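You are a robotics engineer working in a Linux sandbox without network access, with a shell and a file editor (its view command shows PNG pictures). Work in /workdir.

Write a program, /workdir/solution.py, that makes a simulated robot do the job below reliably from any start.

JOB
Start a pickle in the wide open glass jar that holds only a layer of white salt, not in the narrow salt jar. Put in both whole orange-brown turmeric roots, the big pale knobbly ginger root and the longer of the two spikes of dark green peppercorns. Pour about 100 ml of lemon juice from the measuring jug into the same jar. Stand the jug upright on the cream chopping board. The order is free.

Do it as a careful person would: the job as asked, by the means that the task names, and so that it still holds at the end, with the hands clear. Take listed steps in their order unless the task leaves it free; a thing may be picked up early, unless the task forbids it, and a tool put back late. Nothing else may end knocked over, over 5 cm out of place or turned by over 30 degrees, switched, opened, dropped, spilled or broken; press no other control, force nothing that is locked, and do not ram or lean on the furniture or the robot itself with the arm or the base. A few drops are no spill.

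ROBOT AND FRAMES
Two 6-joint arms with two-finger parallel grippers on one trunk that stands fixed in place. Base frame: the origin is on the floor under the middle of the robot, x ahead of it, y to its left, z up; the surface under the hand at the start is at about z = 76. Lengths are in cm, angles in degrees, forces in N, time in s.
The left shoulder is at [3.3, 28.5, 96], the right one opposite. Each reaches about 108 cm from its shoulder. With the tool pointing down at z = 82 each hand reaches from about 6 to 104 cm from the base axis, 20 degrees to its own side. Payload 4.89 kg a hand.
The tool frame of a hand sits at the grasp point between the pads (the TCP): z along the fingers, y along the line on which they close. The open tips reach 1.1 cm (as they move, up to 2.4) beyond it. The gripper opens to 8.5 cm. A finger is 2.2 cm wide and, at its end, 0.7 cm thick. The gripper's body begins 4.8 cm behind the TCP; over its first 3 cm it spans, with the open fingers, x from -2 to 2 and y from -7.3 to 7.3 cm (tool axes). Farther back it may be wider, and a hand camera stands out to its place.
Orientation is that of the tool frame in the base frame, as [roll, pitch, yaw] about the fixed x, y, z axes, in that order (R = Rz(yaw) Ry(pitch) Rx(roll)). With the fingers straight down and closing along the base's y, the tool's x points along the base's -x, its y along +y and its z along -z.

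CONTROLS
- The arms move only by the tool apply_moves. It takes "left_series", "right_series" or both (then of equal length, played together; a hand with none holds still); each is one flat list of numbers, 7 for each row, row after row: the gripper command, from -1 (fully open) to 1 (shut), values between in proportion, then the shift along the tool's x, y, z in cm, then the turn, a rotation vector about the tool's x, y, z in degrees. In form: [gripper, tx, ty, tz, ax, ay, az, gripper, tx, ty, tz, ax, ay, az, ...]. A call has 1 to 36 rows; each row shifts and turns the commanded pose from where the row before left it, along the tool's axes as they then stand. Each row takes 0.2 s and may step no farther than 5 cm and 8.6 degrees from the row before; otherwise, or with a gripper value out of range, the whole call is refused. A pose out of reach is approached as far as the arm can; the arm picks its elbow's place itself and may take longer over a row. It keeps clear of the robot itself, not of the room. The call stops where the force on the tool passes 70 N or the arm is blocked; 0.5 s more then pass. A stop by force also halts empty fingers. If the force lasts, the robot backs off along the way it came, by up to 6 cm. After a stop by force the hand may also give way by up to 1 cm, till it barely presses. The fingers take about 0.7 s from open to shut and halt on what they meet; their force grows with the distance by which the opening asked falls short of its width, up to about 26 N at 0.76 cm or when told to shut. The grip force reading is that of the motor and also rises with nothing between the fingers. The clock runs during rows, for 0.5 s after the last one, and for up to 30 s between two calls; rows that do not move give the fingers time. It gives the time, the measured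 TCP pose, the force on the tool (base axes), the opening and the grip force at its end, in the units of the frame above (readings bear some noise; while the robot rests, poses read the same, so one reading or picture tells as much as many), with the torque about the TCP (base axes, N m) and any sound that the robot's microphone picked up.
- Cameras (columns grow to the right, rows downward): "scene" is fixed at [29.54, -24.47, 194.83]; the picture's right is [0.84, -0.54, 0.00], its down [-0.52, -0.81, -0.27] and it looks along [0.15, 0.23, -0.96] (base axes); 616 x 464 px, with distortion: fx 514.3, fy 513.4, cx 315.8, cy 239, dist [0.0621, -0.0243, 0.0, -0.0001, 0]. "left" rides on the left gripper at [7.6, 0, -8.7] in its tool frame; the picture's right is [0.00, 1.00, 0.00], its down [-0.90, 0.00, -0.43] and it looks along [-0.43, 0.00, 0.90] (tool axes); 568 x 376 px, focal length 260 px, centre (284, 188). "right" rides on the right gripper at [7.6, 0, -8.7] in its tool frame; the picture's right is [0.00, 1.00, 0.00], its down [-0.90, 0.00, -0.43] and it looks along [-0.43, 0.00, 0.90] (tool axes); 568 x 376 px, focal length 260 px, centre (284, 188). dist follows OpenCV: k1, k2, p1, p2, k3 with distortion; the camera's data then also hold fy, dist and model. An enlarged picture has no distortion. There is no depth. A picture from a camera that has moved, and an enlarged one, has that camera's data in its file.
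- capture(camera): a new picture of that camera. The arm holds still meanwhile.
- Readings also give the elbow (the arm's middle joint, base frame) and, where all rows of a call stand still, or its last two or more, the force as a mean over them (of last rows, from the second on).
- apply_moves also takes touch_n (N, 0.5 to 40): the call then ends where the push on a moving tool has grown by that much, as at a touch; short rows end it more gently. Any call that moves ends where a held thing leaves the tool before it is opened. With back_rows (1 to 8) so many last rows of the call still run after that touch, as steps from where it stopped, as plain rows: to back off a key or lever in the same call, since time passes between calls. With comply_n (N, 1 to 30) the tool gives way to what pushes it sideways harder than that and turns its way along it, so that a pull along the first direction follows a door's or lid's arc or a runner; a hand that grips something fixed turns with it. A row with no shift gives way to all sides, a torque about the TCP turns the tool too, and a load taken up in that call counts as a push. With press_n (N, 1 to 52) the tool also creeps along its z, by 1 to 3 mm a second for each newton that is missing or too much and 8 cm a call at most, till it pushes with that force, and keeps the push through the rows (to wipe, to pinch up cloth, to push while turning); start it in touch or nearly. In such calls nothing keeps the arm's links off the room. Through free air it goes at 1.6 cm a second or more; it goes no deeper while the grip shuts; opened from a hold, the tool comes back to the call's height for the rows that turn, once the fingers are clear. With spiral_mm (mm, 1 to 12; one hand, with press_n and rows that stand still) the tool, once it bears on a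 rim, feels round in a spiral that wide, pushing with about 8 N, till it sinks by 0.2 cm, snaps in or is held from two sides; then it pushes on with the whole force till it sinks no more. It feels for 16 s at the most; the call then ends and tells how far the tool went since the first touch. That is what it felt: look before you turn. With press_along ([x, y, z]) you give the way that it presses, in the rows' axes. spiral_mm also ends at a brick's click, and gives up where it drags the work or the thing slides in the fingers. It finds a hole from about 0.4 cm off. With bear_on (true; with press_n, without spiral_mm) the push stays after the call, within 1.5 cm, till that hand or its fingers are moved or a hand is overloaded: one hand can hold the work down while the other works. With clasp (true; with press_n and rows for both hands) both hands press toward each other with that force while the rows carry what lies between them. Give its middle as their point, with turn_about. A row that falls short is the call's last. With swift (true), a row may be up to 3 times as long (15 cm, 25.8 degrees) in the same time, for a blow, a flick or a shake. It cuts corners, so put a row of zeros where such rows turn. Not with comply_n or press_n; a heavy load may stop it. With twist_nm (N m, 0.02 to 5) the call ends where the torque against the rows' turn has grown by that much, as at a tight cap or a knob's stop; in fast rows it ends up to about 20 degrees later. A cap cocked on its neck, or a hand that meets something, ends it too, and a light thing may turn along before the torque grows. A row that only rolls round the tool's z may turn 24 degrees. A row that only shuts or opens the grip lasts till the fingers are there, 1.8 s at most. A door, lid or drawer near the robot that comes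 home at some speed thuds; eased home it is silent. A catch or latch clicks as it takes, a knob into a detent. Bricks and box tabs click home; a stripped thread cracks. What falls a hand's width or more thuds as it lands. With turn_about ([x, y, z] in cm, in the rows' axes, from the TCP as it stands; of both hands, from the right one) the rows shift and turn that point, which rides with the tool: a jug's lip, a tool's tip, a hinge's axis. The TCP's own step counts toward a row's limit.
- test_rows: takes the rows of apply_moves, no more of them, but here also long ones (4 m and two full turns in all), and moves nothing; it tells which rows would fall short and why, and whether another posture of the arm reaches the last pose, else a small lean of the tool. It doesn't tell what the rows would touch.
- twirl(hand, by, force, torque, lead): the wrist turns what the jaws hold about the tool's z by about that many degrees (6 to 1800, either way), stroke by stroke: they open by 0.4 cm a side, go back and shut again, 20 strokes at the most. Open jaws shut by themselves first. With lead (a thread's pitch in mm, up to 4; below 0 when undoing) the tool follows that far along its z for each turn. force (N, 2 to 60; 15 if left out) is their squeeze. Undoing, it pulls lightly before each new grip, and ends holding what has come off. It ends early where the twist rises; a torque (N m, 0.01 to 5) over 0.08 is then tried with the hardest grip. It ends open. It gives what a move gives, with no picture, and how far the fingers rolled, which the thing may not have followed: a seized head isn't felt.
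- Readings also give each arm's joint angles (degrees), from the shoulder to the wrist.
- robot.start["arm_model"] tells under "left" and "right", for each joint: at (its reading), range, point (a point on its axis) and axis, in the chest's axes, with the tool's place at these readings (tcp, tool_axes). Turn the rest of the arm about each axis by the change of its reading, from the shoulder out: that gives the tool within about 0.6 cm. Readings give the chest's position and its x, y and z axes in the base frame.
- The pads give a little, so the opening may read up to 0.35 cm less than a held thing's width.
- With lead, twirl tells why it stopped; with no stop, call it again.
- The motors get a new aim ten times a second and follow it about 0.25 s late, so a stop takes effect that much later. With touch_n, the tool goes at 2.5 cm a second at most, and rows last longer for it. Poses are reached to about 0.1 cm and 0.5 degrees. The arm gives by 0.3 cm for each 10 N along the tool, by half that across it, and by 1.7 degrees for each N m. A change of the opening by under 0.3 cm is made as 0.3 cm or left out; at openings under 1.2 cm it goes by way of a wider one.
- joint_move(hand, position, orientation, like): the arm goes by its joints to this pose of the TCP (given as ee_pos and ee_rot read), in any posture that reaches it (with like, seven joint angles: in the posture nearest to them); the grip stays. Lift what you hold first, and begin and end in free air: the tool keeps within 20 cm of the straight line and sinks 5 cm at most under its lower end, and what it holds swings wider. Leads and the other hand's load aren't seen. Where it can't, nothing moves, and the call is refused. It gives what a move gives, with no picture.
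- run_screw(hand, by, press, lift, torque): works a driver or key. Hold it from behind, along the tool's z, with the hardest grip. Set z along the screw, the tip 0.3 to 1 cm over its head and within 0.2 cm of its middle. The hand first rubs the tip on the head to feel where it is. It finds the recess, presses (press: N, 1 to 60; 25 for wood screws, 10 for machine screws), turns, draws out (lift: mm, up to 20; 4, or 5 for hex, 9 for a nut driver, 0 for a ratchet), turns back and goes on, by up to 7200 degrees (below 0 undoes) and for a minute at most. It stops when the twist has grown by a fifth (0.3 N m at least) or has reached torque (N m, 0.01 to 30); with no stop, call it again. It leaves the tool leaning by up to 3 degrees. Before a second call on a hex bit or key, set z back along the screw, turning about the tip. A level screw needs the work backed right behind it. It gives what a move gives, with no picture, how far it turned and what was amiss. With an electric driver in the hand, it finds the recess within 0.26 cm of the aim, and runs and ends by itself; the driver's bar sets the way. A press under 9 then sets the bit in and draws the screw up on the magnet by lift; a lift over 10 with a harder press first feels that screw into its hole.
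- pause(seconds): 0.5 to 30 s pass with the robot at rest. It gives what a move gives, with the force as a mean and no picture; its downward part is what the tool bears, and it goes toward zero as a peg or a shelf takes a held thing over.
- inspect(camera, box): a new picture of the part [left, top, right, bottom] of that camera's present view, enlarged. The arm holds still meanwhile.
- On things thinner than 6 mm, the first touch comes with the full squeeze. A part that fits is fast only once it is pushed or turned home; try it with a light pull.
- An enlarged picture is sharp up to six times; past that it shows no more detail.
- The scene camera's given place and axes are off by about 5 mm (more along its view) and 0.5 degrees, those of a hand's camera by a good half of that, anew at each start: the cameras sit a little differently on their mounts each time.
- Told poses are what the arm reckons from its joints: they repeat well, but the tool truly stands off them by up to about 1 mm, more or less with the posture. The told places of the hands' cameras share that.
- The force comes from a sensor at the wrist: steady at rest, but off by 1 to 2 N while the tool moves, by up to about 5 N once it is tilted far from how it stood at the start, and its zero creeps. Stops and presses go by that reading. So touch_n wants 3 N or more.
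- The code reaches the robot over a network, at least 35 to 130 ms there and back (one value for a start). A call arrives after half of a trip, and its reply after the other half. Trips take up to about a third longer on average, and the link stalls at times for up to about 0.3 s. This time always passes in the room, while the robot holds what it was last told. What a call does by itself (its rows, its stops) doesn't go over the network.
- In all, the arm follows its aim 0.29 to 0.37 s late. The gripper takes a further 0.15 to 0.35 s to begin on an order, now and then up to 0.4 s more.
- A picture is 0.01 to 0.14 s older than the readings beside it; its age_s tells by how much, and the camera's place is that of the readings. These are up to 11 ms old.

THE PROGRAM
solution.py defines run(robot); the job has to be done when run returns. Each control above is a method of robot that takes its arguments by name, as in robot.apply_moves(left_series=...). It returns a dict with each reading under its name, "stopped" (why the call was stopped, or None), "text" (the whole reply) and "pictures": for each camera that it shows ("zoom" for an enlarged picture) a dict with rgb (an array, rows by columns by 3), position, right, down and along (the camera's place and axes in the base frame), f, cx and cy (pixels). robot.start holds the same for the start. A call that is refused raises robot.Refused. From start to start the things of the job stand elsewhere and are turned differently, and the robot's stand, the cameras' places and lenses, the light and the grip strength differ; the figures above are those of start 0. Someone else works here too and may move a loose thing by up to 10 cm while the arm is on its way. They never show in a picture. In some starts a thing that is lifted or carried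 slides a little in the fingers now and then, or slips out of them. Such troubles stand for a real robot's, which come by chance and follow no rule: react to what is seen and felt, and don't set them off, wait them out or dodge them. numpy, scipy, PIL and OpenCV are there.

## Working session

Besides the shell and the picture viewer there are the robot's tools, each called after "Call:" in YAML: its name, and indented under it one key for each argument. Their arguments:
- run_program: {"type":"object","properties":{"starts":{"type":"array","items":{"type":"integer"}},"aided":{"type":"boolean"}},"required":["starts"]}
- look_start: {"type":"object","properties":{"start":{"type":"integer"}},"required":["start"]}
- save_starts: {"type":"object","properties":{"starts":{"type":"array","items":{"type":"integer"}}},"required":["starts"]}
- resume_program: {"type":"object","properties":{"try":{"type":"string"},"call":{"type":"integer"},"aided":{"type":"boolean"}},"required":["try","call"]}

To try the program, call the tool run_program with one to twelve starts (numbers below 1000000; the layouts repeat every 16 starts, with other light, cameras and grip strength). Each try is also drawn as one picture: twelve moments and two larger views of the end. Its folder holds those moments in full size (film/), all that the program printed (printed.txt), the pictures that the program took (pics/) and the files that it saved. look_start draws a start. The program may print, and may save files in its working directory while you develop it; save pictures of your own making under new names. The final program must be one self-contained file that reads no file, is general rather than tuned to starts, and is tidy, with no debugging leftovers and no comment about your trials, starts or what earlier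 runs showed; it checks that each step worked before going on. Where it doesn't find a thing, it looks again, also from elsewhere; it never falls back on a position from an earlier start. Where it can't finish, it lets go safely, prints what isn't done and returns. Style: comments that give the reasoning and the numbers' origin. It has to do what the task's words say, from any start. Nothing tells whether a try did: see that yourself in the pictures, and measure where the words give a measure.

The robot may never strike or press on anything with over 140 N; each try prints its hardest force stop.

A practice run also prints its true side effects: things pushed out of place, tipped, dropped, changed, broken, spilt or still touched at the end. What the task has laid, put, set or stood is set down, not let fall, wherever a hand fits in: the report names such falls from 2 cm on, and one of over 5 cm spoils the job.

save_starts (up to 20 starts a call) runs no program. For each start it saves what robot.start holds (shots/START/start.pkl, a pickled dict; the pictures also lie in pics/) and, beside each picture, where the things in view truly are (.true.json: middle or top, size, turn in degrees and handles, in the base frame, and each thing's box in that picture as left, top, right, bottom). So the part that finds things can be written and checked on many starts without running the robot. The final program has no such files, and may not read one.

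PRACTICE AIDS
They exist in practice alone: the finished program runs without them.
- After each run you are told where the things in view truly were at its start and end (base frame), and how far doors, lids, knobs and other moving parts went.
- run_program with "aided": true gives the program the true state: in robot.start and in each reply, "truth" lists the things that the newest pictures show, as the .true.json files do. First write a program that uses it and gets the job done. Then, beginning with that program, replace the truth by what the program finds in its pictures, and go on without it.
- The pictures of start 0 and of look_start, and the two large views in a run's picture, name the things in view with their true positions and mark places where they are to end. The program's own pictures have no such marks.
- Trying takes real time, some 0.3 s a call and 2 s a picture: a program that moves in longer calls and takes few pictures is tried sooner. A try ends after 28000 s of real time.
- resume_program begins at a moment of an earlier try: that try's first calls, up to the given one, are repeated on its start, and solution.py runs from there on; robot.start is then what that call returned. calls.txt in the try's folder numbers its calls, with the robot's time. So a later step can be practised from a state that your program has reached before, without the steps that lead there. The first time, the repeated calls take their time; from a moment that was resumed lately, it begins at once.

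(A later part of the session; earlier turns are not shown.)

```bash
cd /workdir/dev && cat p5_plan.py p6_arms.py
```

```text
# ---------------------------------------------------------------------------- planning

JAR_LOOK = 13.0     # from the rim: as near as shows the whole jar

def look_pose(hand, point, yaw, distance):
    """The tool pointing at a point from a distance: the camera then has it over the fingers."""
    poses = leaning_out(hand, make_pose(point, point[2], yaw))
    poses[:, :3] -= distance * axes_of(poses)[:, :, 2]
    return first_in_reach(hand, poses)


def jar_look(hand, jar, yaw):
    return look_pose(hand, at_height(jar, JAR_RIM), yaw, JAR_LOOK)


def pinches(solid):
    """Ways to pinch a lying thing from above, as (cost, place, yaw, width), the best first.

    The pads should meet it opposite each other, across its body: pressed between thin tips
    it pops out. Its width should change little just beside them. Long things are taken by
    an end, so that they can hang.
    """
    pad, beside, overhang, found = 22, 4, 6, []          # in strips of 1 mm
    for yaw in range(-180, 180, 10):
        frame = heading(np.array([yaw, yaw + 90]))
        ahead, across = ((solid.points - solid.centre) @ frame.T).T
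        strip = np.round((ahead - ahead.min()) * 10).astype(int) + beside + overhang
        sides = np.full((4, strip.max() + beside + 1), -9.0)
        for row, (sign, part) in enumerate(product((1, -1), (slice(None), solid.thick))):
            np.maximum.at(sides[row], strip[part], sign * across[part])
        for first in range(beside, sides.shape[1] - pad - beside + 1, 2):
            under = sides[:, first:first + pad]
            left, body_left, right, body_right = under.max(1)
            width, body = left + right, body_left + body_right
            if width > 6 or body < 0:
                continue
            tail = (first - beside - overhang) / 10
            middle = ahead.min() + tail + pad / 20
            a, b = (np.flatnonzero(side > side.max() - 0.12) for side in under[::2])
            skew = max(a[0] - b[-1], b[0] - a[-1], 0) / 10 / width
            wider = sides[::2, first - beside:first + pad + beside].max(1).sum() - width
            cost = 3 * skew + 2 * wider + 0.6 * body + 1.8 * min(width - body, 1.2)
            if solid.kind == "turmeric":
                cost += 1.3 * (width + abs(middle))     # beside its shoot, not across it
            else:
                # What sticks out behind the pads could catch on them as the thing is let go.
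                cost += 0.6 * abs(tail - (1.0 if solid.kind == "spike" else 0.0))
                cost += 0.7 * max(np.ptp(across) - 2.0, 0)
            found.append((cost, solid.centre + [middle, (left - right) / 2] @ frame, yaw, width))
    return sorted(found, key=lambda pinch: pinch[0])


@dataclass
class Load:
    """What a hand holds: its points in the tool frame and the width between the pads."""
    points: np.ndarray
    width: float

    def with_hand(self, opened=0.0):
        return np.concatenate([hand_points(self.width + opened), self.points])


LET_GO = 1.6    # opening added to drop a thing; more would keep the knuckles out of the jar


def lowerings(load):
    """Ways to lower a load into the jar, as (cost, lean, TCP from the rim's middle at yaw 0).

    The ginger and the spike are as long as the mouth is wide, so the hand leans back till
    they hang. Only the fingers fit in; they go as deep as 0.8 cm of room to the glass allows.
    """
    shifts = np.array(list(product(np.arange(-6, 2.1, 0.4), np.arange(-3, 3.1, 0.4))))
    found = []
    for lean in (0, 15, 30, 45, 60, 70):
        pose = make_pose((0, 0), 0, 0, (-lean, 0))
        thing, hand = to_base(pose, load.points), to_base(pose, hand_points(load.width + LET_GO))
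        play = JAR_MOUTH - apart(thing, -shifts[:, None]).max(1)
        radius = apart(hand, -shifts[:, None])
        over_glass = (radius > JAR_MOUTH - 0.8) & (radius < JAR_RADIUS + 1.0)
        height = np.where(over_glass, 0.8 - hand[:, 2], -np.inf).max(1)
        height = np.maximum(height, TABLE + 5 - JAR_RIM - thing[:, 2].min())   # over the rest
        cost = 3 * np.maximum(1.9 - play, 0) + 0.3 * (height + thing[:, 2].min()) + 0.005 * lean
        best = np.argmin(cost)
        if play[best] > 0.5:
            found.append((cost[best], lean, np.append(shifts[best], height[best])))
    return sorted(found, key=lambda way: way[0])


def lowering_poses(load, jar, lean, offset, yaw):
    """The pose with the load 3 cm over the rim, and the one at which it is let go."""
    place = jar + offset[:2] @ heading(np.array([yaw, yaw + 90]))
    low = make_pose(place, JAR_RIM + offset[2], yaw, -lean * heading(yaw))
    return raised(low, JAR_RIM + 3 - to_base(low, load.with_hand())[:, 2].min()), low


def plan_lowering(hand, load, jar, obstacles):
    """The best (cost, lean, offset, yaw) that the arm reaches with room to spare, or None."""
    found = []
    for (cost, lean, offset), yaw in product(lowerings(load), range(-180, 180, 15)):
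        poses = np.array([jar_look(hand, jar, yaw), *lowering_poses(load, jar, lean, offset, yaw)])
        spare = slack(hand, *poses)
        if spare > 2 and room(hand, poses, load.with_hand(), obstacles).min() > 2.5:
            found.append((cost + 0.06 * max(20 - spare, 0), lean, offset, yaw))
    return min(found, key=lambda way: way[0], default=None)


@dataclass
class Pick:
    hand: str
    hover: np.ndarray
    grasp: np.ndarray
    opening: float
    load: Load


def plan_picks(solid, ways, poses_now, obstacles):
    """Picks by some pinches that are within reach and free, the best first. Staying near where
    a hand is counts a little, so that a second look does not upset the choice without need."""
    outline = cv2.convexHull(solid.points.astype(np.float32))[:, 0]
    body = np.concatenate([at_height(outline, solid.floor + share * THICKNESS[solid.kind])
                           for share in (0.2, 0.8)])
    found = []
    for (cost, place, yaw, width), hand, lean in product(ways, HANDS, (0, 20, -25)):
        opening = min(max(width + 3.0, 4.5), 8.5)
        grasp = make_pose(place, 0, yaw, lean * heading(yaw))
        grasp[:3] -= (fingertip(width) - 0.6) * at_height(axes_of(grasp)[:2, 2], 0.0)
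        grasp[2] = solid.floor + 0.1 - to_base(grasp, hand_points(min(width, 3.0)))[:, 2].min()
        hover = look_pose(hand, grasp[:3], yaw, 9.0)
        spare = slack(hand, hover, grasp)
        if spare < 1:
            continue
        free = room(hand, np.linspace(hover, grasp, 4), hand_points(opening), obstacles).min()
        now = poses_now[hand]
        cost += (0.03 * max(15 - spare, 0) + 0.4 * max(3.5 - free, 0) + 0.02 * abs(lean)
                 + min(0.05 * apart(now, hover) + 0.01 * abs(wrap(now[5] - yaw)), 0.5))
        if free > 0.8:
            found.append((cost, Pick(hand, hover, grasp, opening, Load(to_tool(grasp, body), width))))
    return [pick for _, pick in sorted(found, key=lambda entry: entry[0])]


JUG_GAP, JUG_OPENING = 3.95, 6.5
ABOVE_HOLD = 7.0        # from there the open fingers are 2.5 cm over the rim
LIP = np.array([JUG_LIP, 0, JUG_RIM])


def holds(jug):
    """Poses of the hand in the jug's own frame, with the camera on either side.

    Pinched across its handle, the full jug would pivot between the pads. So the hand comes
    from above and clamps the handle's back and the wall behind it, which are 4 cm apart. It
    goes deep, to have pad to spare if the jug slides, but keeps its tips out of the juice.
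    The fingers lean with the cone-shaped wall, or the jug would sag by that angle.
    """
    height = max(9.1, jug.level + fingertip(JUG_GAP) + 0.3)
    return [make_pose((-6.25, 0), height, yaw, lean=(3.5, 0)) for yaw in (90, -90)]


def hand_on(jug, hold):
    return pose_from(jug.at(hold[:3]), jug.axes @ axes_of(hold))


def jug_in(pose, hold):
    axes = axes_of(pose) @ axes_of(hold).T
    return Jug(pose[:3] - axes @ hold[:3], axes)


def jug_load(hold):
    rings = [radius * OUTWARD[::6] + z * UP
             for radius, z in ((4.1, 0), (4.35, 4), (4.6, 8), (JUG_RADIUS, JUG_RIM))]
    return Load(to_tool(hold, np.concatenate([*rings, [LIP, [-JUG_HANDLE, 0, 2]]])), JUG_GAP)


def kept_at(tilt):
    """The millilitres that stay in the jug at a tilt. The flow dies down while the surface
    still stands 0.68 cm over the lip (from the jug's marks after pours of this duration)."""
    level = np.arange(JUG_FLOOR, JUG_RIM, 0.05) + 0.025
    radius, angle = juice_radius(level), np.radians(tilt)
    shore = JUG_LIP + ((level - JUG_RIM) * np.cos(angle) - 0.68) / np.sin(angle)
    wet = np.arccos(np.clip(shore / radius, -1, 1))
    return np.sum(radius ** 2 * (wet - np.sin(2 * wet) / 2)) * 0.05


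def tilt_to_keep(millilitres):
    tilts = np.arange(85.0, 5.0, -1.0)
    return np.interp(millilitres, [kept_at(tilt) for tilt in tilts], tilts)


def pour_pose(jar, spout, hold, tilt):
    """The jug tilted with its lip over the jar's middle, since a thin stream curls 2 cm back
    and a full one leaps as far ahead. The heights keep its belly 1.5 cm over the rim."""
    above = np.interp(tilt, [0, 20, 35, 45, 55, 65, 80], [14, 13, 8, 5.6, 4.2, 3.2, 2.4])
    axes = jug_axes(spout, tilt)
    return hand_on(Jug(at_height(jar, JAR_RIM + above) - axes @ LIP, axes), hold)


def peek_pose(pose, place):
    """The pose shifted so that the camera looks down on a place, past the jug."""
    return make_pose(place[:2] + 6 * heading(pose[5]), pose[2] + 1, pose[5], pose[3:5])


def jar_peek(jar, spout, hold):
    return peek_pose(pour_pose(jar, spout, hold, 0), jar)


def board_peek(stand, hold):
    pose = raised(hand_on(stand, hold), ABOVE_HOLD)
    return peek_pose(pose, pose)


def plan_pours(hand, hold, jar, last_tilt, obstacles):
    """Headings of the spout from which the whole pour is in reach, as (cost, heading)."""
    found = []
    for spout in range(-180, 180, 10):
        poses = [pour_pose(jar, spout, hold, tilt) for tilt in np.linspace(0, last_tilt, 9)]
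        poses = np.array([jar_peek(jar, spout, hold), *poses])
        joints = solve_arm(hand, poses)[0]
        spare = joint_slack(joints).min()
        if spare > 2 and np.abs(np.diff(joints, axis=0)).max() < 60:
            free = room(hand, poses, jug_load(hold).with_hand(), obstacles).min()
            if free > 2.5:
                found.append((max(25 - spare, 0) + 3 * max(6 - free, 0), spout))
    return sorted(found)


def plan_stands(hand, hold, board, obstacles):
    """Places for the jug on the board's centre line, as (cost, jug), the best first.
    The board's far end has a slot and a red spike on it, so the jug keeps to the middle."""
    outward = heading(board.yaw) * np.sign(heading(board.yaw) @ board.centre)
    carried, found = jug_load(hold).with_hand(JUG_OPENING - JUG_GAP), []
    for shift, spout in product((-3, -4.5, -6, -7.5), range(-180, 180, 15)):
        jug = Jug(at_height(board.centre + shift * outward, BOARD_TOP), jug_axes(spout))
        pose = hand_on(jug, hold)
        poses = np.array([pose, raised(pose, ABOVE_HOLD), board_peek(jug, hold)])
        spare = slack(hand, *poses)
        if spare > 1 and room(hand, poses, carried, obstacles).min() > 2:
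            found.append((max(20 - spare, 0) - 2 * (shift + 3), jug))
    return sorted(found, key=lambda stand: stand[0])


# ------------------------------------------------------------------------------ moving

OPEN = 8.5


class Arms:
    """Sends rows and takes pictures; keeps the commanded pose and opening of each hand."""

    def __init__(self, robot):
        self.robot = robot
        self.reading = robot.start
        self.start_pose = {hand: self.measured(hand) for hand in HANDS}
        self.pose = dict(self.start_pose)
        self.opening = dict.fromkeys(HANDS, OPEN)
        self.camera_shift = {}

    def measured(self, hand):
        axes = Rotation.from_euler("xyz", self.reading[f"{hand}_ee_rot"], degrees=True)
        return pose_from(self.reading[f"{hand}_ee_pos"], axes.as_matrix())

    def gap(self, hand):
        return self.reading[f"{hand}_finger_gap"]

    def wait(self, seconds):
        self.reading = self.robot.pause(seconds=seconds)

    def play(self, hand, poses, **options):
        """One row from each pose to the next. False if the hand stopped or fell short."""
        axes = axes_of(poses)
        back = np.swapaxes(axes[:-1], 1, 2)
        rows = np.column_stack([
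            np.full(len(back), 1 - 2 * self.opening[hand] / OPEN),
            np.einsum("nij,nj->ni", back, np.diff(poses[:, :3], axis=0)),
            Rotation.from_matrix(back @ axes[1:]).as_rotvec(degrees=True)])
        for first in range(0, len(rows), 36):
            series = {f"{hand}_series": rows[first:first + 36].ravel().tolist()}
            self.reading = self.robot.apply_moves(**series, **options)
            aim, there = poses[min(first + 36, len(rows))], self.measured(hand)
            if self.reading["stopped"] or not alike(aim, there, 1.5, 4):
                self.pose[hand] = there
                return False
            self.pose[hand] = aim.copy()
        return True

    def follow(self, hand, route, gently=False):
        """Along waypoints that begin at the hand. Gently, for the juice, is half as fast,
        in legs that each start and end softly within one call."""
        if not gently:
            return self.play(hand, along_path(route, 4.5, 8.0))
        poses = along_path(route, 2.4, 6.0)
        legs = int(np.ceil((len(poses) - 1) / 29))
        cuts = np.linspace(0, len(poses) - 1, legs + 1).round().astype(int)
        return all(self.play(hand, along_path(poses[a:b + 1], 2.4, 6.0, eased=True))
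                   for a, b in zip(cuts, cuts[1:]))

    def line(self, hand, goal, step=2.0, touch=None):
        """Straight to a pose near by; with touch (N), only until the hand meets something."""
        start = self.pose[hand]
        goal = np.append(goal[:5], start[5] + wrap(goal[5] - start[5]))
        options = {"touch_n": touch} if touch else {}
        return self.play(hand, along_path([start, goal], step, 7.0), **options)

    def set_fingers(self, hand, opening):
        """Opening 0 grips with the full force. The second row lets the fingers settle."""
        self.opening[hand] = float(np.clip(opening, 0, OPEN))
        self.play(hand, np.array([self.pose[hand]] * 3))

    def hidden(self, hand, load):
        """Convex pieces that cover the gripper and its load in the hand's own camera."""
        half = self.gap(hand) / 2
        tip = fingertip(2 * half)
        pad = list(product((-1.5, 1.5), (half - 0.3, half + 1.8), (tip + 0.4, tip - 4.2)))
        links = [(x, y, z) for x in (-2.3, 2.3) for y, z in (
            (half - 0.3, tip - 3.8), (half + 3.5, tip - 4.3), (7.6, tip - 9.3), (0.3, -7))]
        pieces = [np.array(piece) * [1, side, 1] for piece in (pad, links) for side in (-1, 1)]
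        pieces.append(np.array(list(product((-2.3, 2.3), (-4, 4), (-4.5, -7)))))
        if load is not None:
            pieces.append(np.concatenate([load.points + 0.6 * d for d in (*np.eye(3), *-np.eye(3))]))
        return [to_base(self.measured(hand), piece) for piece in pieces]

    def scene(self):
        return View(self.robot.capture(camera="scene")["pictures"]["scene"])

    def look(self, hand, load=None, around=None):
        """A view from a hand's camera; with around (points), enlarged till they fill it."""
        self.wait(0.5)      # the picture is older than the readings, so the hand must rest
        pose = self.measured(hand)
        if around is None:
            picture = self.robot.capture(camera=hand)["pictures"][hand]
        else:
            first = self.robot.start["pictures"][hand]
            size = np.array(first["rgb"].shape[1::-1])
            corners = View(first).pixels(to_base(self.start_pose[hand], to_tool(pose, around)))
            span = size * np.clip((np.ptp(corners, axis=0) / size).max(), 1 / 6, 1)
            corner = np.clip((corners.min(0) + corners.max(0) - span) / 2, 0, size - span)
            box = [int(value) for value in (*corner, *(corner + span))]
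            picture = self.robot.inspect(camera=hand, box=box)["pictures"]["zoom"]
        position = picture["position"] + axes_of(pose) @ self.camera_shift.get(hand, np.zeros(3))
        return View({**picture, "position": position}, self.hidden(hand, load))
```

```bash
cd /workdir/dev && cat p7_job.py
```

```text
# ------------------------------------------------------------------- finding the things

WORK_CENTRE, WORK_HALF = np.array([62.0, -10.0]), 45.0      # what the two hands reach
LOOKOUTS = [(42, 5), (65, 18), (85, 8), (88, -18), (64, -10), (66, -38), (42, -28)]
MOVED = 12.0        # someone may shift a thing by 10 cm; it is looked for this far round


def around(centre, top):
    ring = centre[:2] + 9 * heading(np.arange(0, 360, 30))
    return np.concatenate([at_height(ring, TABLE), at_height(ring, top)])


class Cell:
    """What is known about the table, and the ways of getting about and looking at it."""

    def __init__(self, robot):
        self.arms = Arms(robot)
        self.hand = None            # the one that is not parked
        self.load = None            # what it holds
        self.hold = None            # how it holds the jug, if that is its load
        self.board = self.jar = self.jug = None
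        self.bystanders = []
        self.hints = {}             # kind -> places where such a thing was last seen

    def obstacles(self, jar=True, jug=True):
        found = list(self.bystanders)
        if jar and self.jar is not None:
            found.append((*self.jar, JAR_RADIUS, JAR_RIM))
        if jug and self.jug is not None and self.hold is None:
            for along, radius in ((0.4, JUG_LIP - 0.4), (2 - JUG_HANDLE, 2.0)):
                x, y, top = self.jug.at([along, 0, JUG_RIM])
                found.append((x, y, radius, top))
        return found

    def route(self, hand, start, goal, load=None):
        juice = self.hold is not None
        # A root that slipped out over the jug could not be fished out again.
        return find_route(hand, start, goal, load.with_hand() if load else hand_points(OPEN),
                          self.obstacles(), juice, self.jug.foot if load and not juice else None)

    def can_visit(self, hand, pose):
        """Whether an empty hand gets to a pose, and from there back to where it is parked."""
        return self.route(hand, self.arms.pose[hand], pose) and self.route(hand, pose, PARKED[hand])

    def travel(self, hand, goal):
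        if self.hand != hand:
            self.park()
        self.hand = hand
        route = self.route(hand, self.arms.pose[hand], goal, self.load)
        if route is None:
            raise Trouble(f"there is no free way for the {hand} arm")
        if not self.arms.follow(hand, route, gently=self.hold is not None):
            raise Trouble(f"the {hand} hand stopped on its way: {self.arms.reading['stopped']}")

    def park(self):
        if self.hand:
            self.travel(self.hand, PARKED[self.hand])
        self.hand = None

    def look_poses(self, hand, point, distance):
        poses = [look_pose(hand, point, yaw, distance) for yaw in range(-180, 180, 20)]
        return [pose for pose in poses if slack(hand, pose) > 3
                and room(hand, pose[None], hand_points(OPEN), self.obstacles()).min() > 2]

    def hover_over(self, place, z, distance):
        """Bring an empty hand over a point, the one at work if it reaches well; or say no."""
        options = [(np.hypot(*pose[3:5]) + 0.05 * abs(wrap(pose[5] - self.arms.pose[hand][5]))
                    + 12 * (hand != self.hand) + 0.1 * apart(place, SHOULDER[hand]), hand, pose)
                   for hand in HANDS
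                   for pose in self.look_poses(hand, at_height(place[:2], z), distance)]
        for _, hand, pose in sorted(options, key=lambda option: option[0]):
            if self.can_visit(hand, pose):
                self.arms.opening[hand] = OPEN
                self.travel(hand, pose)
                return True
        return False

    def behind_glass(self, view, solid):
        """Whether a thing is seen in or through a jar or the jug, where colours mislead."""
        sight = np.linspace(at_height(solid.centre, solid.floor), view.position, 200)
        return any(np.any((apart(sight, [x, y]) < radius) & (sight[:, 2] < top))
                   for x, y, radius, top in self.obstacles())

    def solids(self, view, kind, centre, half):
        return [solid for solid in find_solids(view, kind, centre, half, self.board)
                if not self.behind_glass(view, solid)]

    def guesses(self, view, kind, centre, half):
        """Places where a view from afar suggests a thing of a kind."""
        if kind == "board":
            return [board.centre for board in [find_board(view, centre, half)] if board]
        if kind == "jar":
            return find_salt(view, centre, half, self.board)
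        if kind == "jug":
            return find_juice(view, centre, half)
        places = [solid.centre for solid in self.solids(view, kind, centre, half)]
        if kind == "spike" and half == WORK_HALF:   # too thin for the scene camera to be sure
            places.append(self.board.centre)
        return places

    def leads(self, kind):
        """Where to look: where it was last seen, where a new scene picture suggests it, and
        where a hand's camera does from high over each part of the table."""
        while self.hints.get(kind):
            yield self.hints[kind].pop(0)
        self.park()
        yield from self.guesses(self.arms.scene(), kind, WORK_CENTRE, WORK_HALF)
        for place in np.array(LOOKOUTS, float):
            if self.hover_over(place, TABLE, 32):
                yield from self.guesses(self.arms.look(self.hand), kind, place, 22)

    def search(self, kind):
        """Follow the leads till a close look confirms one."""
        # The looks are from as near as shows the whole thing and its surroundings.
        z, distance = {"jar": (JAR_RIM, JAR_LOOK), "jug": (TABLE + JUG_RIM, 14)}.get(kind, (TABLE, 20))
        for place in self.leads(kind):
            for _ in range(3):
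                found = self.hover_over(place, z, distance) and self.sight(kind, place)
                if not found:
                    break
                thing, seen_at = found
                if kind not in ("jar", "jug") or apart(seen_at, place) < 3:
                    return thing
                place = seen_at     # glass is measured well only from straight above
        raise Trouble(f"the {kind} is nowhere in sight")

    def sight(self, kind, place):
        """From where the hand is: the thing near a place and where it is, or None."""
        hand = self.hand
        if kind == "jar":
            for box in (around(place, JAR_RIM), None):
                self.jar_view = self.arms.look(hand, self.load, box)
                ring = find_jar(self.jar_view, place, MOVED)
                if ring is not None:
                    return ring, ring[:2]
        elif kind == "jug":
            for box in (around(place, TABLE + JUG_RIM), None):
                view = self.arms.look(hand, None, box)
                jug = find_jug(view, place, MOVED, TABLE)
                if jug and self.board.covers(jug.foot[:2]):
                    jug = find_jug(view, jug.foot, 3, BOARD_TOP)
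                if jug:
                    return jug, jug.foot[:2]
        else:
            view = self.arms.look(hand, self.load)
            board = find_board(view, place if kind == "board" else self.board.centre, MOVED)
            if kind == "board":
                return board and (board, board.centre)
            self.board = board or self.board
            for solid in self.solids(view, kind, place, MOVED + 2):
                return solid, solid.centre
        return None

    def align_camera(self, hand):
        """Two looks at the jar, with the wrist turned as far between them as it can be."""
        poses = self.look_poses(hand, at_height(self.jar, JAR_RIM), JAR_LOOK)
        pairs = [(a, b) for a, b in product(poses, poses) if abs(wrap(a[5] - b[5])) > 110]
        looks = []
        for pose in min(pairs, default=(), key=lambda pair: (
                abs(wrap(pair[0][5] - self.arms.pose[hand][5])) - 2 * abs(wrap(pair[0][5] - pair[1][5])))):
            self.travel(hand, pose)
            found = self.sight("jar", self.jar)
            if found:
                looks.append((axes_of(self.arms.measured(hand)), self.jar_view.position, found[0]))
                self.jar = found[1]
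        shift = camera_error(looks) if len(looks) == 2 else None
        DBG(self,'align',hand,shift,[l[2] for l in looks])
        if shift is not None and np.linalg.norm(shift) < 1.2:    # else the jar moved in between
            self.arms.camera_shift[hand] = shift
            self.jar = self.jar + (looks[1][0] @ shift)[:2]

    def survey(self):
        """Find the board, the jar and the jug, and take hints of the rest."""
        for hand in HANDS:
            self.hand = hand
            self.park()
        view = self.arms.scene()
        self.bystanders = find_pickle_jars(view, WORK_CENTRE, WORK_HALF)
        self.board = find_board(view, WORK_CENTRE, WORK_HALF) or self.search("board")
        for kind, last in (("jar", self.jar), ("jug", self.jug and self.jug.foot[:2])):
            self.hints[kind] = [] if last is None else [last]
            self.hints[kind] += self.guesses(view, kind, WORK_CENTRE, WORK_HALF)
        self.jar = self.search("jar")[:2]
        for hand in sorted(HANDS, key=lambda hand: hand != self.hand):
            if hand not in self.arms.camera_shift:
                self.align_camera(hand)
        self.jug = self.search("jug")
        for kind in THICKNESS:
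            seen = self.guesses(view, kind, WORK_CENTRE, WORK_HALF)
            self.hints[kind] = seen + [place for place in self.hints.get(kind, [])
                                       if all(apart(place, other) > 8 for other in seen)]
        DBG(self,'survey',self.jar,self.jug.foot,juice_volume(self.jug.level),self.board,self.hints)


# ----------------------------------------------------------------------------- the job

ENOUGH_ML = 90.0    # a top-up of less than 10 ml would be no more than a dribble


class Job(Cell):
    """The steps. Each raises Trouble if a check fails, and may be begun again after recover."""

    def __init__(self, robot):
        super().__init__(robot)
        self.surveyed = False
        self.taken_from = None      # the pick or the standing jug, to undo it by
        self.full = None            # millilitres in the jug before any were poured
        self.poured = 0.0
        self.last_tilt = None       # of the latest pour

    # ---- roots and spike

    def put_in(self, kind):
        self.take(kind)
        try:
            self.lower_into_jar(kind)
        except Trouble:
            self.hints[kind].insert(0, self.taken_from.grasp[:2] if self.holding() else
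                                    self.arms.pose[self.hand][:2])
            raise

    def holding(self):
        return self.load is not None and self.arms.gap(self.hand) > 0.4

    def choose_pick(self, solid):
        """One of the best pinches; of the poorer ones only if something is in their way."""
        ways = pinches(solid)
        for some in (ways[:80], ways[80:600:3]):
            for pick in plan_picks(solid, some, self.arms.pose, self.obstacles())[:40]:
                way = plan_lowering(pick.hand, pick.load, self.jar, self.obstacles(jar=False))
                if way and self.can_visit(pick.hand, pick.hover) and self.route(
                        pick.hand, pick.hover, jar_look(pick.hand, self.jar, way[3]), pick.load):
                    return pick
        raise Trouble(f"no hand can take the {solid.kind} to the jar")

    def take(self, kind):
        arms, solid = self.arms, self.search(kind)
        self.hints[kind].insert(0, solid.centre)
        for _ in range(5):      # plan anew after each look, till the hand is where it starts
            pick = self.choose_pick(solid)
            if alike(arms.pose[pick.hand], pick.hover, 2.5, 25):
                break
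            arms.opening[pick.hand] = OPEN
            self.travel(pick.hand, pick.hover)
            found = self.sight(kind, solid.centre)
            solid = found[0] if found else self.search(kind)
            self.hints[kind][:int(bool(found))] = [solid.centre]
        else:
            raise Trouble(f"the {kind} is not where it was after each look")
        hand = pick.hand
        DBG(self,'pick',kind,hand,pick.grasp,pick.load.width)
        arms.opening[hand] = pick.opening
        arms.line(hand, pick.hover)
        if not arms.line(hand, pick.grasp, 0.5, touch=5) and arms.pose[hand][2] > pick.grasp[2] + 0.5:
            raise Trouble(f"the fingers met something above the {kind}")
        arms.set_fingers(hand, 0)
        self.load, self.taken_from = pick.load, pick
        self.load.width = arms.gap(hand)
        DBG(self,'gripped',arms.gap(hand))
        # A poor grip shows within the first 2 cm, from where the thing has no far to fall.
        for pose in (raised(pick.grasp, 1.5), pick.hover):
            if not arms.line(hand, pose, 1.5) or not self.holding():
                raise Trouble(f"the {kind} did not come up with the hand")
        DBG(self,'lifted',arms.gap(hand))
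        if kind != "turmeric" and abs(arms.gap(hand) - self.load.width) > 0.5:
            raise Trouble(f"the {kind} turned in the fingers")
        self.load.width = arms.gap(hand)
        self.hints[kind].pop(0)

    def see_jar_again(self):
        """True if the jar is where it was thought to be; either way that is now known."""
        found = self.sight("jar", self.jar)
        if not found:
            raise Trouble("the jar is not in sight")
        before, self.jar = self.jar, found[1]
        return apart(before, self.jar) < 2.0

    def lower_into_jar(self, kind):
        arms, hand, load = self.arms, self.hand, self.load
        for _ in range(3):
            way = plan_lowering(hand, load, self.jar, self.obstacles(jar=False))
            if way is None:
                raise Trouble(f"the {hand} hand does not reach into the jar")
            look = jar_look(hand, self.jar, way[3])
            self.travel(hand, look)
            if self.see_jar_again():
                break
        before = self.jar_view
        over, low = lowering_poses(load, self.jar, *way[1:])
        DBG(self,'lower',*way)
        self.travel(hand, over)
        # A touch near the end is the fingers on the rim or the thing on the others: it is in.
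        arms.line(hand, low, 0.5, touch=4)
        DBG(self,'low',arms.gap(hand),arms.pose[hand][2]-low[2])
        inside = arms.pose[hand][2] < low[2] + 1.5
        if inside and self.holding():
            arms.set_fingers(hand, arms.gap(hand) + LET_GO)
            self.load = None
        arms.line(hand, over)
        if self.holding():
            raise Trouble(f"the {kind} met the jar's rim")
        self.load = None
        arms.set_fingers(hand, OPEN)
        self.travel(hand, look)
        self.see_jar_again()
        DBG(self,'new area',newly_in_jar(before, self.jar_view, kind, self.jar))
        if newly_in_jar(before, self.jar_view, kind, self.jar) < SOLID_SIZE[kind][0] / 4:
            raise Trouble(f"the {kind} does not show in the jar")

    # ---- the jug

    def jug_gets(self, hand, hold, start, goal):
        carried = jug_load(hold).with_hand()
        return find_route(hand, start, goal, carried, self.obstacles(jug=False), upright=True)

    def choose_stand(self, hand, hold, start):
        """The best (cost, standing jug) on the board to which there is a way, or None."""
        for cost, stand in plan_stands(hand, hold, self.board, self.obstacles(jug=False))[:12]:
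            if self.jug_gets(hand, hold, start, board_peek(stand, hold)):
                return cost, stand
        return None

    def choose_pour(self, hand, hold, start):
        """The best (cost, heading of the spout) to which there is a way, or None. It costs
        extra if the jug would have to change hands to get to the board afterwards."""
        last_tilt = tilt_to_keep(self.full - WANTED_ML) + 8
        pours = plan_pours(hand, hold, self.jar, last_tilt, self.obstacles(False, False))
        options = []
        for cost, spout in pours[:5]:
            peek = jar_peek(self.jar, spout, hold)
            if self.jug_gets(hand, hold, start, peek):
                onward = self.choose_stand(hand, hold, peek)
                options.append((cost + min(onward[0] if onward else 30, 30), spout))
        return min(options, default=None)

    def choose_hold(self, purpose):
        """The hand and hold that suit a purpose best: choose_pour or choose_stand."""
        options = []
        for hand, hold in product(HANDS, holds(self.jug)):
            grasp = hand_on(self.jug, hold)
            poses = np.linspace(grasp, raised(grasp, ABOVE_HOLD), 3)
            spare = slack(hand, *poses)
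            free = room(hand, poses, hand_points(JUG_OPENING), self.obstacles(jug=False)).min()
            way = spare > 1 and free > 0.8 and purpose(hand, hold, raised(grasp, 3))
            if way:
                options.append((max(20 - spare, 0) + 5 * max(4 - free, 0) + way[0], hand, hold))
        if not options:
            raise Trouble("no hand can take the jug where it has to go")
        return min(options, key=lambda option: option[0])[1:]

    def find_standing_jug(self):
        """Measure the jug from above, and with that how much has been poured. Just set down,
        it may rock and its juice swing, so two looks in a row have to agree."""
        earlier = None
        for _ in range(6):
            self.hints["jug"] = [self.jug.foot[:2]]
            self.jug = self.search("jug")
            DBG(self,'  jug',self.jug.foot,bearing(self.jug.axes[:,0]),juice_volume(self.jug.level))
            if earlier and apart(earlier.foot, self.jug.foot) < 0.2 and abs(earlier.level - self.jug.level) < 0.1:
                break
            earlier = self.jug
        else:
            raise Trouble("the jug does not come to rest")
        left = juice_volume((earlier.level + self.jug.level) / 2)
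        if self.last_tilt is None:
            self.full = left
        self.poured = self.full - left
        DBG(self,'jug',left,self.poured)

    def take_jug(self, purpose):
        arms = self.arms
        hand, hold = self.choose_hold(purpose)
        arms.opening[hand] = JUG_OPENING
        self.travel(hand, raised(hand_on(self.jug, hold), ABOVE_HOLD))
        seen = measure_jug(arms.look(hand), self.jug)
        DBG(self,'approach',hand,hold[5],seen and (seen.foot-self.jug.foot,wrap(bearing(seen.axes[:,0])-bearing(self.jug.axes[:,0])),juice_volume(seen.level)))
        if seen is None or apart(seen.foot, self.jug.foot) > 1.0:
            raise Trouble("the jug is not where it was")
        self.jug.foot[:2] = seen.foot[:2]
        grasp = hand_on(self.jug, hold)
        arms.line(hand, raised(grasp, ABOVE_HOLD))
        if not arms.line(hand, grasp, 0.5, touch=5):
            raise Trouble("the fingers met the jug's rim or handle")
        arms.set_fingers(hand, 0)
        self.check_clamp(JUG_GAP, 0.2)
        self.load, self.hold, self.taken_from = jug_load(hold), hold, self.jug
        arms.follow(hand, [grasp, raised(grasp, 3)], gently=True)
        self.check_clamp(JUG_GAP, 0.2)
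        self.load.width = arms.gap(hand)

    def check_clamp(self, gap, tolerance):
        DBG(self,'clamp',self.arms.gap(self.hand),INHAND(self))
        if abs(self.arms.gap(self.hand) - gap) > tolerance:
            raise Trouble("the fingers are not flat on the jug's handle and wall")

    def bring_over_jar(self):
        """Returns the heading of the spout."""
        for _ in range(3):
            way = self.choose_pour(self.hand, self.hold, self.arms.pose[self.hand])
            if way is None:
                break
            self.travel(self.hand, jar_peek(self.jar, way[1], self.hold))
            if self.see_jar_again():
                self.travel(self.hand, pour_pose(self.jar, way[1], self.hold, 0))
                return way[1]
        raise Trouble("the jug cannot be brought over the jar")

    def tip(self, spout, tilts):
        poses = [pour_pose(self.jar, spout, self.hold, tilt) for tilt in tilts]
        return self.arms.play(self.hand, np.array([self.arms.pose[self.hand], *poses]))

    def pour_once(self, spout):
        """Tilt till the jug can keep only what is to stay. The flowing part is one call, so
        that the link cannot stall it: 3 s on the way, 2.4 s to run off, and briskly back."""
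        now, last = self.full - self.poured, tilt_to_keep(self.full - WANTED_ML)
        if self.last_tilt is not None:      # a top-up: add the tilt that the last pour lacked
            last += np.clip(self.last_tilt - tilt_to_keep(now), 0, 2.5)
        dry = tilt_to_keep(now) - 10
        if not self.tip(spout, np.linspace(0, dry, 17)[1:]):
            done = False
        else:
            self.last_tilt = last
            done = self.tip(spout, [*np.linspace(dry, last, 16), *[last] * 12, *np.linspace(last, dry, 8)])
        DBG(self,'poured',spout,now,last,INHAND(self))
        tilt = np.degrees(np.arccos(np.clip(jug_in(self.arms.pose[self.hand], self.hold).axes[2, 2], -1, 1)))
        if not (self.tip(spout, np.linspace(tilt, 0, 21)[1:]) and done):
            raise Trouble("the arm was stopped while it poured")

    def pour(self):
        for _ in range(4):
            self.find_standing_jug()
            if self.poured >= ENOUGH_ML:
                return
            self.take_jug(self.choose_pour)
            spout = self.bring_over_jar()
            # A slide of 1 cm toward the handle's bend, where the jug could pivot, narrows the
            # gap by this much; it is then set down and taken anew.
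            self.check_clamp(self.load.width, 0.06)
            self.pour_once(spout)
            # If this hand does not reach the board, the other one takes over from the table.
            self.set_jug_down(self.bring_over_board() or self.taken_from)
        raise Trouble(f"only {self.poured:.0f} ml have run out")

    def bring_over_board(self):
        """Returns the jug as it is to stand there, or None if this hand does not reach."""
        for _ in range(3):
            way = self.choose_stand(self.hand, self.hold, self.arms.pose[self.hand])
            if way is None:
                break
            self.travel(self.hand, board_peek(way[1], self.hold))
            found = self.sight("board", self.board.centre)
            self.board = found[0] if found else self.board
            DBG(self,'board',found,way[1].foot,INHAND(self))
            if self.board.covers(way[1].foot[:2], -5.5):
                return way[1]
        return None

    def set_jug_down(self, stand):
        """Lower it till it bears on something, which must be at the height expected."""
        arms, hand = self.arms, self.hand
        pose = hand_on(stand, self.hold)
        self.travel(hand, raised(pose, 3))
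        touched = not arms.line(hand, raised(pose, -1), 0.15, touch=4)
        DBG(self,'set',touched,arms.pose[hand][2]-pose[2],arms.reading[hand+'_force'],INHAND(self))
        if not touched or not -0.5 < arms.pose[hand][2] - pose[2] < 2.5:
            arms.line(hand, raised(pose, 3), 0.5)
            raise Trouble("the jug did not touch down where it should")
        RELEASE(self)
        for opening in (JUG_GAP + 0.35, JUG_GAP + 0.8, JUG_OPENING):    # it settles between the pads
            arms.set_fingers(hand, opening)
        self.load = self.hold = None
        self.jug = stand
        arms.line(hand, raised(pose, ABOVE_HOLD), 1.0)
        WATCH(self)

    def jug_is_on_board(self):
        self.find_standing_jug()
        self.board = find_board(self.arms.look(self.hand), self.board.centre, MOVED) or self.board
        return self.board.covers(self.jug.foot[:2], -4.0)       # the radius of its foot

    def stand_jug(self):
        if self.jug_is_on_board():
            return
        self.take_jug(self.choose_stand)
        stand = self.bring_over_board()
        if stand is None:
            raise Trouble("the jug cannot be brought over the board")
        self.set_jug_down(stand)
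        if not self.jug_is_on_board():
            raise Trouble("the jug does not stand wholly on the board")

    # ---- when a step fails

    def recover(self):
        """Put back what is still held, and draw the hand up into free air."""
        arms, hand = self.arms, self.hand
        if hand is None:
            return
        if self.holding() and self.hold is not None:
            self.set_jug_down(self.taken_from)
        elif self.holding():
            if apart(arms.pose[hand], self.taken_from.grasp) > 1:
                self.travel(hand, self.taken_from.hover)
            arms.line(hand, raised(self.taken_from.grasp, 0.1), 0.5, touch=4)
        self.load = self.hold = None
        if arms.opening[hand] == 0:
            arms.set_fingers(hand, arms.gap(hand) + 2.5)
        low = to_base(arms.pose[hand], hand_points(OPEN))[:, 2].min()
        arms.line(hand, raised(arms.pose[hand], np.clip(JAR_RIM + 1 - low, 0, 9)))


def attempt(job, step, *arguments):
    """Try a step a few times; after a failure, look over the whole table again first."""
    for _ in range(3):
        try:
            if not job.surveyed:
                job.survey()
                job.surveyed = True
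            step(*arguments)
            return True
        except (Trouble, job.arms.robot.Refused) as trouble:
            print(f"Trouble: {trouble}.")
            job.surveyed = False
            try:
                job.recover()
            except (Trouble, job.arms.robot.Refused) as trouble:
                print(f"Trouble while letting go: {trouble}.")
    return False


def run(robot):
    job = Job(robot)
    # The solids go in first, so that they splash nothing; the big ginger last, so that each
    # of the others can be seen to have arrived.
    steps = [("the first turmeric root into the jar", job.put_in, "turmeric"),
             ("the second turmeric root into the jar", job.put_in, "turmeric"),
             ("the long pepper spike into the jar", job.put_in, "spike"),
             ("the ginger root into the jar", job.put_in, "ginger"),
             ("100 ml of juice into the jar", job.pour),
             ("the jug onto the board", job.stand_jug)]
    for _ in range(2):      # what failed may work later: the jug may have been in its way
        steps = [step for step in steps if not attempt(job, *step[1:])]
    undone = [step[0] for step in steps] + ["the hands clear"] * (not attempt(job, job.park))
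    print("Not done: " + "; ".join(undone) + "." if undone else
          f"Done; {job.poured:.0f} ml of juice were poured.")
```

```bash
cd /workdir/dev && cat shim.py exp1.py held.py pourdata.py lib.py vm.py mk.sh; ls ../runs | tail -30
```

```text
# ---------------- development shim
import pickle, sys, os, time
np.set_printoptions(precision=2, suppress=True, linewidth=200, legacy='1.25')
LAST={'truth':[], 'n':0}; SC=[]
def NOTE(*a,**k): SC.append(a)
def DBG(job,*a): print(f"[{job.arms.reading['time_s']:.0f}]",*[round(float(x),2) if isinstance(x,(float,np.floating)) else x for x in a],flush=True)
def _save(self,v,camera,load):
    LAST['n']+=1; f=sys._getframe(2); who=f.f_code.co_name+'-'+f.f_back.f_code.co_name
    pickle.dump(dict(pic=v.camera,hidden=self.hidden(camera,load) if camera in HANDS else (),truth=LAST['truth'],camera=camera,pose=self.measured(camera) if camera in HANDS else None,loaded=load is not None,time=self.reading['time_s']),open(f"v{LAST['n']:03d}_{who}.pkl",'wb'))
    return v
_look=Arms.look; _scene=Arms.scene
def look(self,hand,load=None,around=None): return _save(self,_look(self,hand,load,around),hand,load)
def scene(self): return _save(self,_scene(self),'scene',None)
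Arms.look=look; Arms.scene=scene
def TRUE(n): return [t for t in LAST['truth'] if t['name']==n]
def INHAND(job):
    t=TRUE('measuring jug'); p=job.arms.measured(job.hand)
    return t and (to_tool(p,np.array(t[0]['centre'])),to_tool(p,np.array(t[0]['handles'][0])),t[0]['tilt'])
def RELEASE(job): pass
def WATCH(job): pass
_sight=Cell.sight
def sight(self,kind,place):
    SC.clear(); r=_sight(self,kind,place)
    if not r: DBG(self,'  no sight',kind,place,'v',LAST['n'],SC)
    elif apart(r[1],place)>3: DBG(self,'  sight off',kind,place,r[1],'v',LAST['n'])
    return r
Cell.sight=sight
_play=Arms.play
def play(self,hand,poses,**o):
    ok=_play(self,hand,poses,**o); m=self.measured(hand); d=m-poses[-1]; d[5]=wrap(d[5])
    if not ok: print('  !! play',self.reading['time_s'],sys._getframe(2).f_code.co_name,(self.reading['stopped'] or '')[:110],d,self.reading[hand+'_force'],[l[:150] for l in self.reading['text'].split('\n') if 'reach' in l])
    h=[l for l in self.reading['text'].split('\n') if l.startswith('heard')]
    if h: print('  ',self.reading['time_s'],h)
    return ok
Arms.play=play
class Spy:
    def __init__(s,r): s.r=r; s.start=r.start; s.Refused=r.Refused; LAST['truth']=r.start.get('truth',[]); s.known={}
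    def __getattr__(s,n):
        def f(**k):
            r=getattr(s.r,n)(**k)
            if 'truth' in r and 'left_ee_pos' in r:
                for name in {t['name'] for t in r['truth']}:
                    if name in ('peppercorn','garlic bulb'): continue
                    now=[np.array(t.get('centre',t.get('top'))) for t in r['truth'] if t['name']==name]
                    old=s.known.get(name,[])
                    if len(now)<len(old): continue
                    for p in now if len(now)==len(old) else []:
                        d=min(np.linalg.norm(o-p) for o in old)
                        near=min(np.linalg.norm(r[h+'_ee_pos']-p)+99*(r[h+'_finger_gap']>6) for h in HANDS)
                        if d>1 and near>12 and not any(apart(p,j)<6 for j in s.known.get('wide jar',[]) if name!='wide jar'): print('  ** MOVED',r['time_s'],name,round(d,1),p,[r[h+'_ee_pos'] for h in HANDS])
                    s.known[name]=now
                LAST['truth']=r['truth']
            return r
        return f
_run=run
def run(robot):
    import traceback, contextlib
    t0=time.time()
    with open('log.txt','w') as f, contextlib.redirect_stdout(f):
        try: _run(Spy(robot))
        except Exception as e: traceback.print_exc(file=f)
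    L=open('log.txt').read().split('\n')
    print('\n'.join([l[:120] for l in L[:-2] if l.startswith('Trouble') or 'MOVED' in l][:6]+L[-2:-1]), round(time.time()-t0),'s real',round(time.process_time()),'s cpu')

def SHOW(job,tag):
    DBG(job,tag,[(t['centre'],t['yaw'],t['tilt']) for t in TRUE('measuring jug')])
def RELEASE(job): SHOW(job,'touch')
def WATCH(job): SHOW(job,'watch')
exec(open('/workdir/dev/lib.py').read())
import re
def fit_held(view,guess,level,use_edge=0.0,prior=(0.5,0.15,0.7,3,3,4),dbg=None):
    eye=view.position
    pivot=guess.at([-JUG_RING,0,9.0])
    def moved(p):
        R=guess.axes@Rotation.from_rotvec(p[3:6],degrees=True).as_matrix()
        return Jug(pivot+guess.axes@p[[1,0,2]]-R@np.array([-JUG_RING,0,9.0]),R,level+p[6])
    def local(jug,pts,h):
        e=(eye-jug.foot)@jug.axes; q=(pts-jug.foot)@jug.axes
        return e[:2]+(q-e)[:,:2]*((h-e[2])/(q-e)[:,2])[:,None]
    def misfit(p,rim,edge):
        j=moved(p); r=local(j,rim,JUG_RIM); c=j.at(j.level*UP)
        off=[np.arctan((apart(r,[0,0])-jug_outline(bearing(r.T)))/0.06)]
        if use_edge: off.append(use_edge*np.arctan((apart(view.slide(edge[:,:2],edge[:,2:],c[2]),c)-juice_radius(j.level))/0.08))
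        return np.concatenate(off+[p/[*prior,0.1]*0.4])
    outline=jug_outline(AROUND)[:,None]*OUTWARD+JUG_RIM*UP
    def tr(p,reach):
        j=moved(p); return trace(view,j.at(outline),OUTWARD@j.axes.T,reach)
    p=np.zeros(7)
    p[[0,2]]=max(product(np.arange(-.6,.7,.2),np.arange(-2,.7,.2)),key=lambda s:np.minimum(tr(np.array([s[0],0,s[1],0,0,0,0]),0.1)[1],.6).sum())
    for reach in (0.4,0.3,0.15):
        rim,clear=tr(p,reach); rim=rim[clear>0.25]
        j=moved(p); ring=j.at(j.level*UP)+juice_radius(j.level)*OUTWARD
        edge,ec=trace(view,ring,OUTWARD,0.3,edge=True); edge=edge[(ec>0.1)&(np.sum((ring-eye)*OUTWARD,1)>2)]
        f=least_squares(misfit,p,args=(rim,edge)); p=f.x
    J=f.jac; sd=np.sqrt(np.diag(np.linalg.inv(J.T@J)))*np.std(f.fun[:len(rim)])
    if dbg is not None: dbg.update(rim=rim,edge=edge,jug=moved(p),outline=moved(p).at(outline))
    return p,len(rim),np.sum(np.abs(f.fun[:len(rim)])<.7),len(edge),sd[4]
if __name__=='__main__':
  exec(open('/workdir/dev/pourdata.py').read().split('for k in (1,2)')[0].split('\n',1)[1])
  res=[];ims=[]
  for r in sorted(glob.glob('/workdir/runs/01[45]_*')):
    L=open(r+'/log.txt').read().replace('array','').split('\n'); mine=[x for x in rows if x[0]==r[-11:]]
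    pl=[l for l in L if '] poured' in l]; fs=sorted(glob.glob(r+'/v*.pkl')); D={f:pickle.load(open(f,'rb')) for f in fs}
    for l,row in zip(pl,mine):
        t=num(l)[0]; f=[f for f in fs if t<D[f]['time']<t+30 and D[f]['loaded']]
        if not f: continue
        d=D[f[0]]; tj=[t for t in d['truth'] if t['name']=='measuring jug'][0]; c=to_tool(d['pose'],np.array(tj['centre']))
        hold=make_pose((-6.25,0),9.1,float(row[3]),(3.5,0)); guess=jug_in(d['pose'],hold)
        v=View(d['pic'],d['hidden'][:5]); left=row[4]-row[6]; lv=np.interp(left,juice_volume(np.arange(0,11,.1)),np.arange(0,11,.1))
        out=[]
        for ue in (0,0.7):
            dbg={}; p,n,ok,ne,sd=fit_held(v,guess,lv,ue,dbg=dbg); j=dbg['jug']; tilt=-np.degrees(np.arcsin(j.axes[2,0])); out.append(tilt)
            print(row[0],row[1],f'eff {row[7]:.2f} true {row[8]:.2f} slid {c[2]-row[12][2]:.2f}',p,n,ok,ne,f'sd {sd:.2f} tilt {tilt:.2f}')
        if abs(c[2]-row[12][2])<.2: res.append((row[1],row[7],row[8],*out))
        im=cv2.resize(np.ascontiguousarray(d['pic']['rgb'][...,::-1]),None,fx=1,fy=1)
        for P,col in ((dbg['outline'],(255,0,0)),(dbg['rim'],(0,255,0)),(dbg['edge'],(0,0,255))):
            for q in v.pixels(P): cv2.circle(im,(int(q[0]),int(q[1])),1,col,-1)
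        ims.append(im)
  res=np.array(res); print(res); 
  for k in (3,4): print('vs true',np.mean(res[:,k]-res[:,2]),np.std(res[:,k]-res[:,2]),'vs eff',np.mean((res[:,k]-res[:,1])[res[:,0]==1]),np.std((res[:,k]-res[:,1])[res[:,0]==1]))
  ims=ims[:12]; cv2.imwrite('/tmp/a.png',np.vstack([np.hstack(ims[i:i+3]) for i in range(0,len(ims),3)]))
exec(open('/workdir/dev/lib.py').read())
import re
src=open('/workdir/dev/p5_plan.py').read()
def kept(tilt,head):
    level = np.arange(JUG_FLOOR, JUG_RIM, 0.05) + 0.025
    radius, angle = juice_radius(level), np.radians(tilt)
    shore = JUG_LIP + ((level - JUG_RIM) * np.cos(angle) - head) / np.sin(angle)
    wet = np.arccos(np.clip(shore / radius, -1, 1))
    return np.sum(radius ** 2 * (wet - np.sin(2 * wet) / 2)) * 0.05
def ttk(ml,head):
    t=np.arange(85.,5,-1); return np.interp(ml,[kept(x,head) for x in t],t)
num=lambda s:[float(x) for x in re.findall(r'-?\d+\.?\d*',s)]
rows=[]
for r in sorted(glob.glob('/workdir/runs/01[45]_*')):
    head=0.8 if '014_' in r else 0.68
    L=open(r+'/log.txt').read().replace('array','').split('\n'); k=0
    for i,l in enumerate(L):
        if '] poured' not in l: continue
        t,spout,now,last,*P,tilt=num(l); k+=1
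        nxt=[x for x in L[i:] if '] jug' in x]
        if not nxt: continue
        n=num(nxt[0]); left=n[-2]
        cl=[num(x) for x in L[:i] if '] clamp' in x][-3:]
        ap=[x for x in L[:i] if '] approach' in x][-1].split()[2:4]
        dry=ttk(now,head)-10
        rows.append((r[-11:],k,*ap,now,last,now-left,ttk(left,0.75)-last,tilt-dry,[c[-1] for c in cl],cl[0][1],cl[2][1],P[:3],P[3:]))
for k in (1,2):
  for r in rows:
    if r[1]==k: print(*[round(x,2) if isinstance(x,float) else x for x in r])
import sys,time,glob,pickle,json
for f in ('p1_head','p2_kin','p3_vis','p4_glass','p5_plan'): exec(open(f'/workdir/dev/{f}.py').read())
exec(open('/workdir/dev/vis0.py').read())
np.set_printoptions(precision=2,suppress=True,linewidth=200)
def V(f):
    d=pickle.load(open(f,'rb')); v=View(d['pic'],d['hidden']); v.d=d; return v
def T(v,n): return [t for t in v.d['truth'] if t['name']==n]
def g(a,lo,hi): return cv2.cvtColor((np.clip((np.nan_to_num(a,nan=lo)-lo)/(hi-lo),0,1)*255).astype(np.uint8),cv2.COLOR_GRAY2BGR)
def rgbchart(v,ch,z):
    w=(v.pixels(at_height(ch.xy,z))-.5).astype(np.float32)
    return cv2.remap(v.camera['rgb'][...,::-1].copy(),w,None,cv2.INTER_LINEAR)

SC=[];DB={}
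def NOTE(*a,**k): SC.append([round(float(x),1) if isinstance(x,(float,np.floating)) else int(x) if isinstance(x,np.integer) else x for x in a[1:]]); DB.update(k)
import sys,pickle,cv2,numpy as np
out=sys.argv[1]; cols=int(sys.argv[2]); sc=float(sys.argv[3]); fs=sys.argv[4:]
ims=[]
for f in fs:
    d=pickle.load(open(f,'rb')); i=np.ascontiguousarray(d['pic']['rgb'][...,::-1])
    i=cv2.resize(i,(568,376)) if i.shape[:2]!=(376,568) else i
    cv2.putText(i,f.split('/')[-2][:12]+' '+f.split('/')[-1][:-4],(4,14),0,.5,(0,255,0),1); ims.append(i)
H,W=376,568; rows=(len(ims)+cols-1)//cols
S=np.zeros((rows*H,cols*W,3),np.uint8)
for k,i in enumerate(ims): S[k//cols*H:k//cols*H+H,k%cols*W:k%cols*W+W]=i
cv2.imwrite(out,cv2.resize(S,None,fx=sc,fy=sc,interpolation=cv2.INTER_CUBIC if sc>1 else cv2.INTER_AREA))
cd /workdir; cat dev/p1_head.py dev/p2_kin.py dev/p3_vis.py dev/p4_glass.py dev/p5_plan.py dev/p6_arms.py dev/p7_job.py "$@" > solution.py; python3 -m py_compile solution.py
004_start0
005_start0
006_start0
009_start0
011_start1
011_start2
012_start3
012_start4
013_start4
013_start5
014_start10
014_start11
014_start12
014_start5
014_start6
014_start7
014_start8
014_start9
015_start13
015_start14
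015_start16
015_start17
015_start18
015_start19
015_start20
015_start22
015_start28
015_start31
015_start33
015_start36
```

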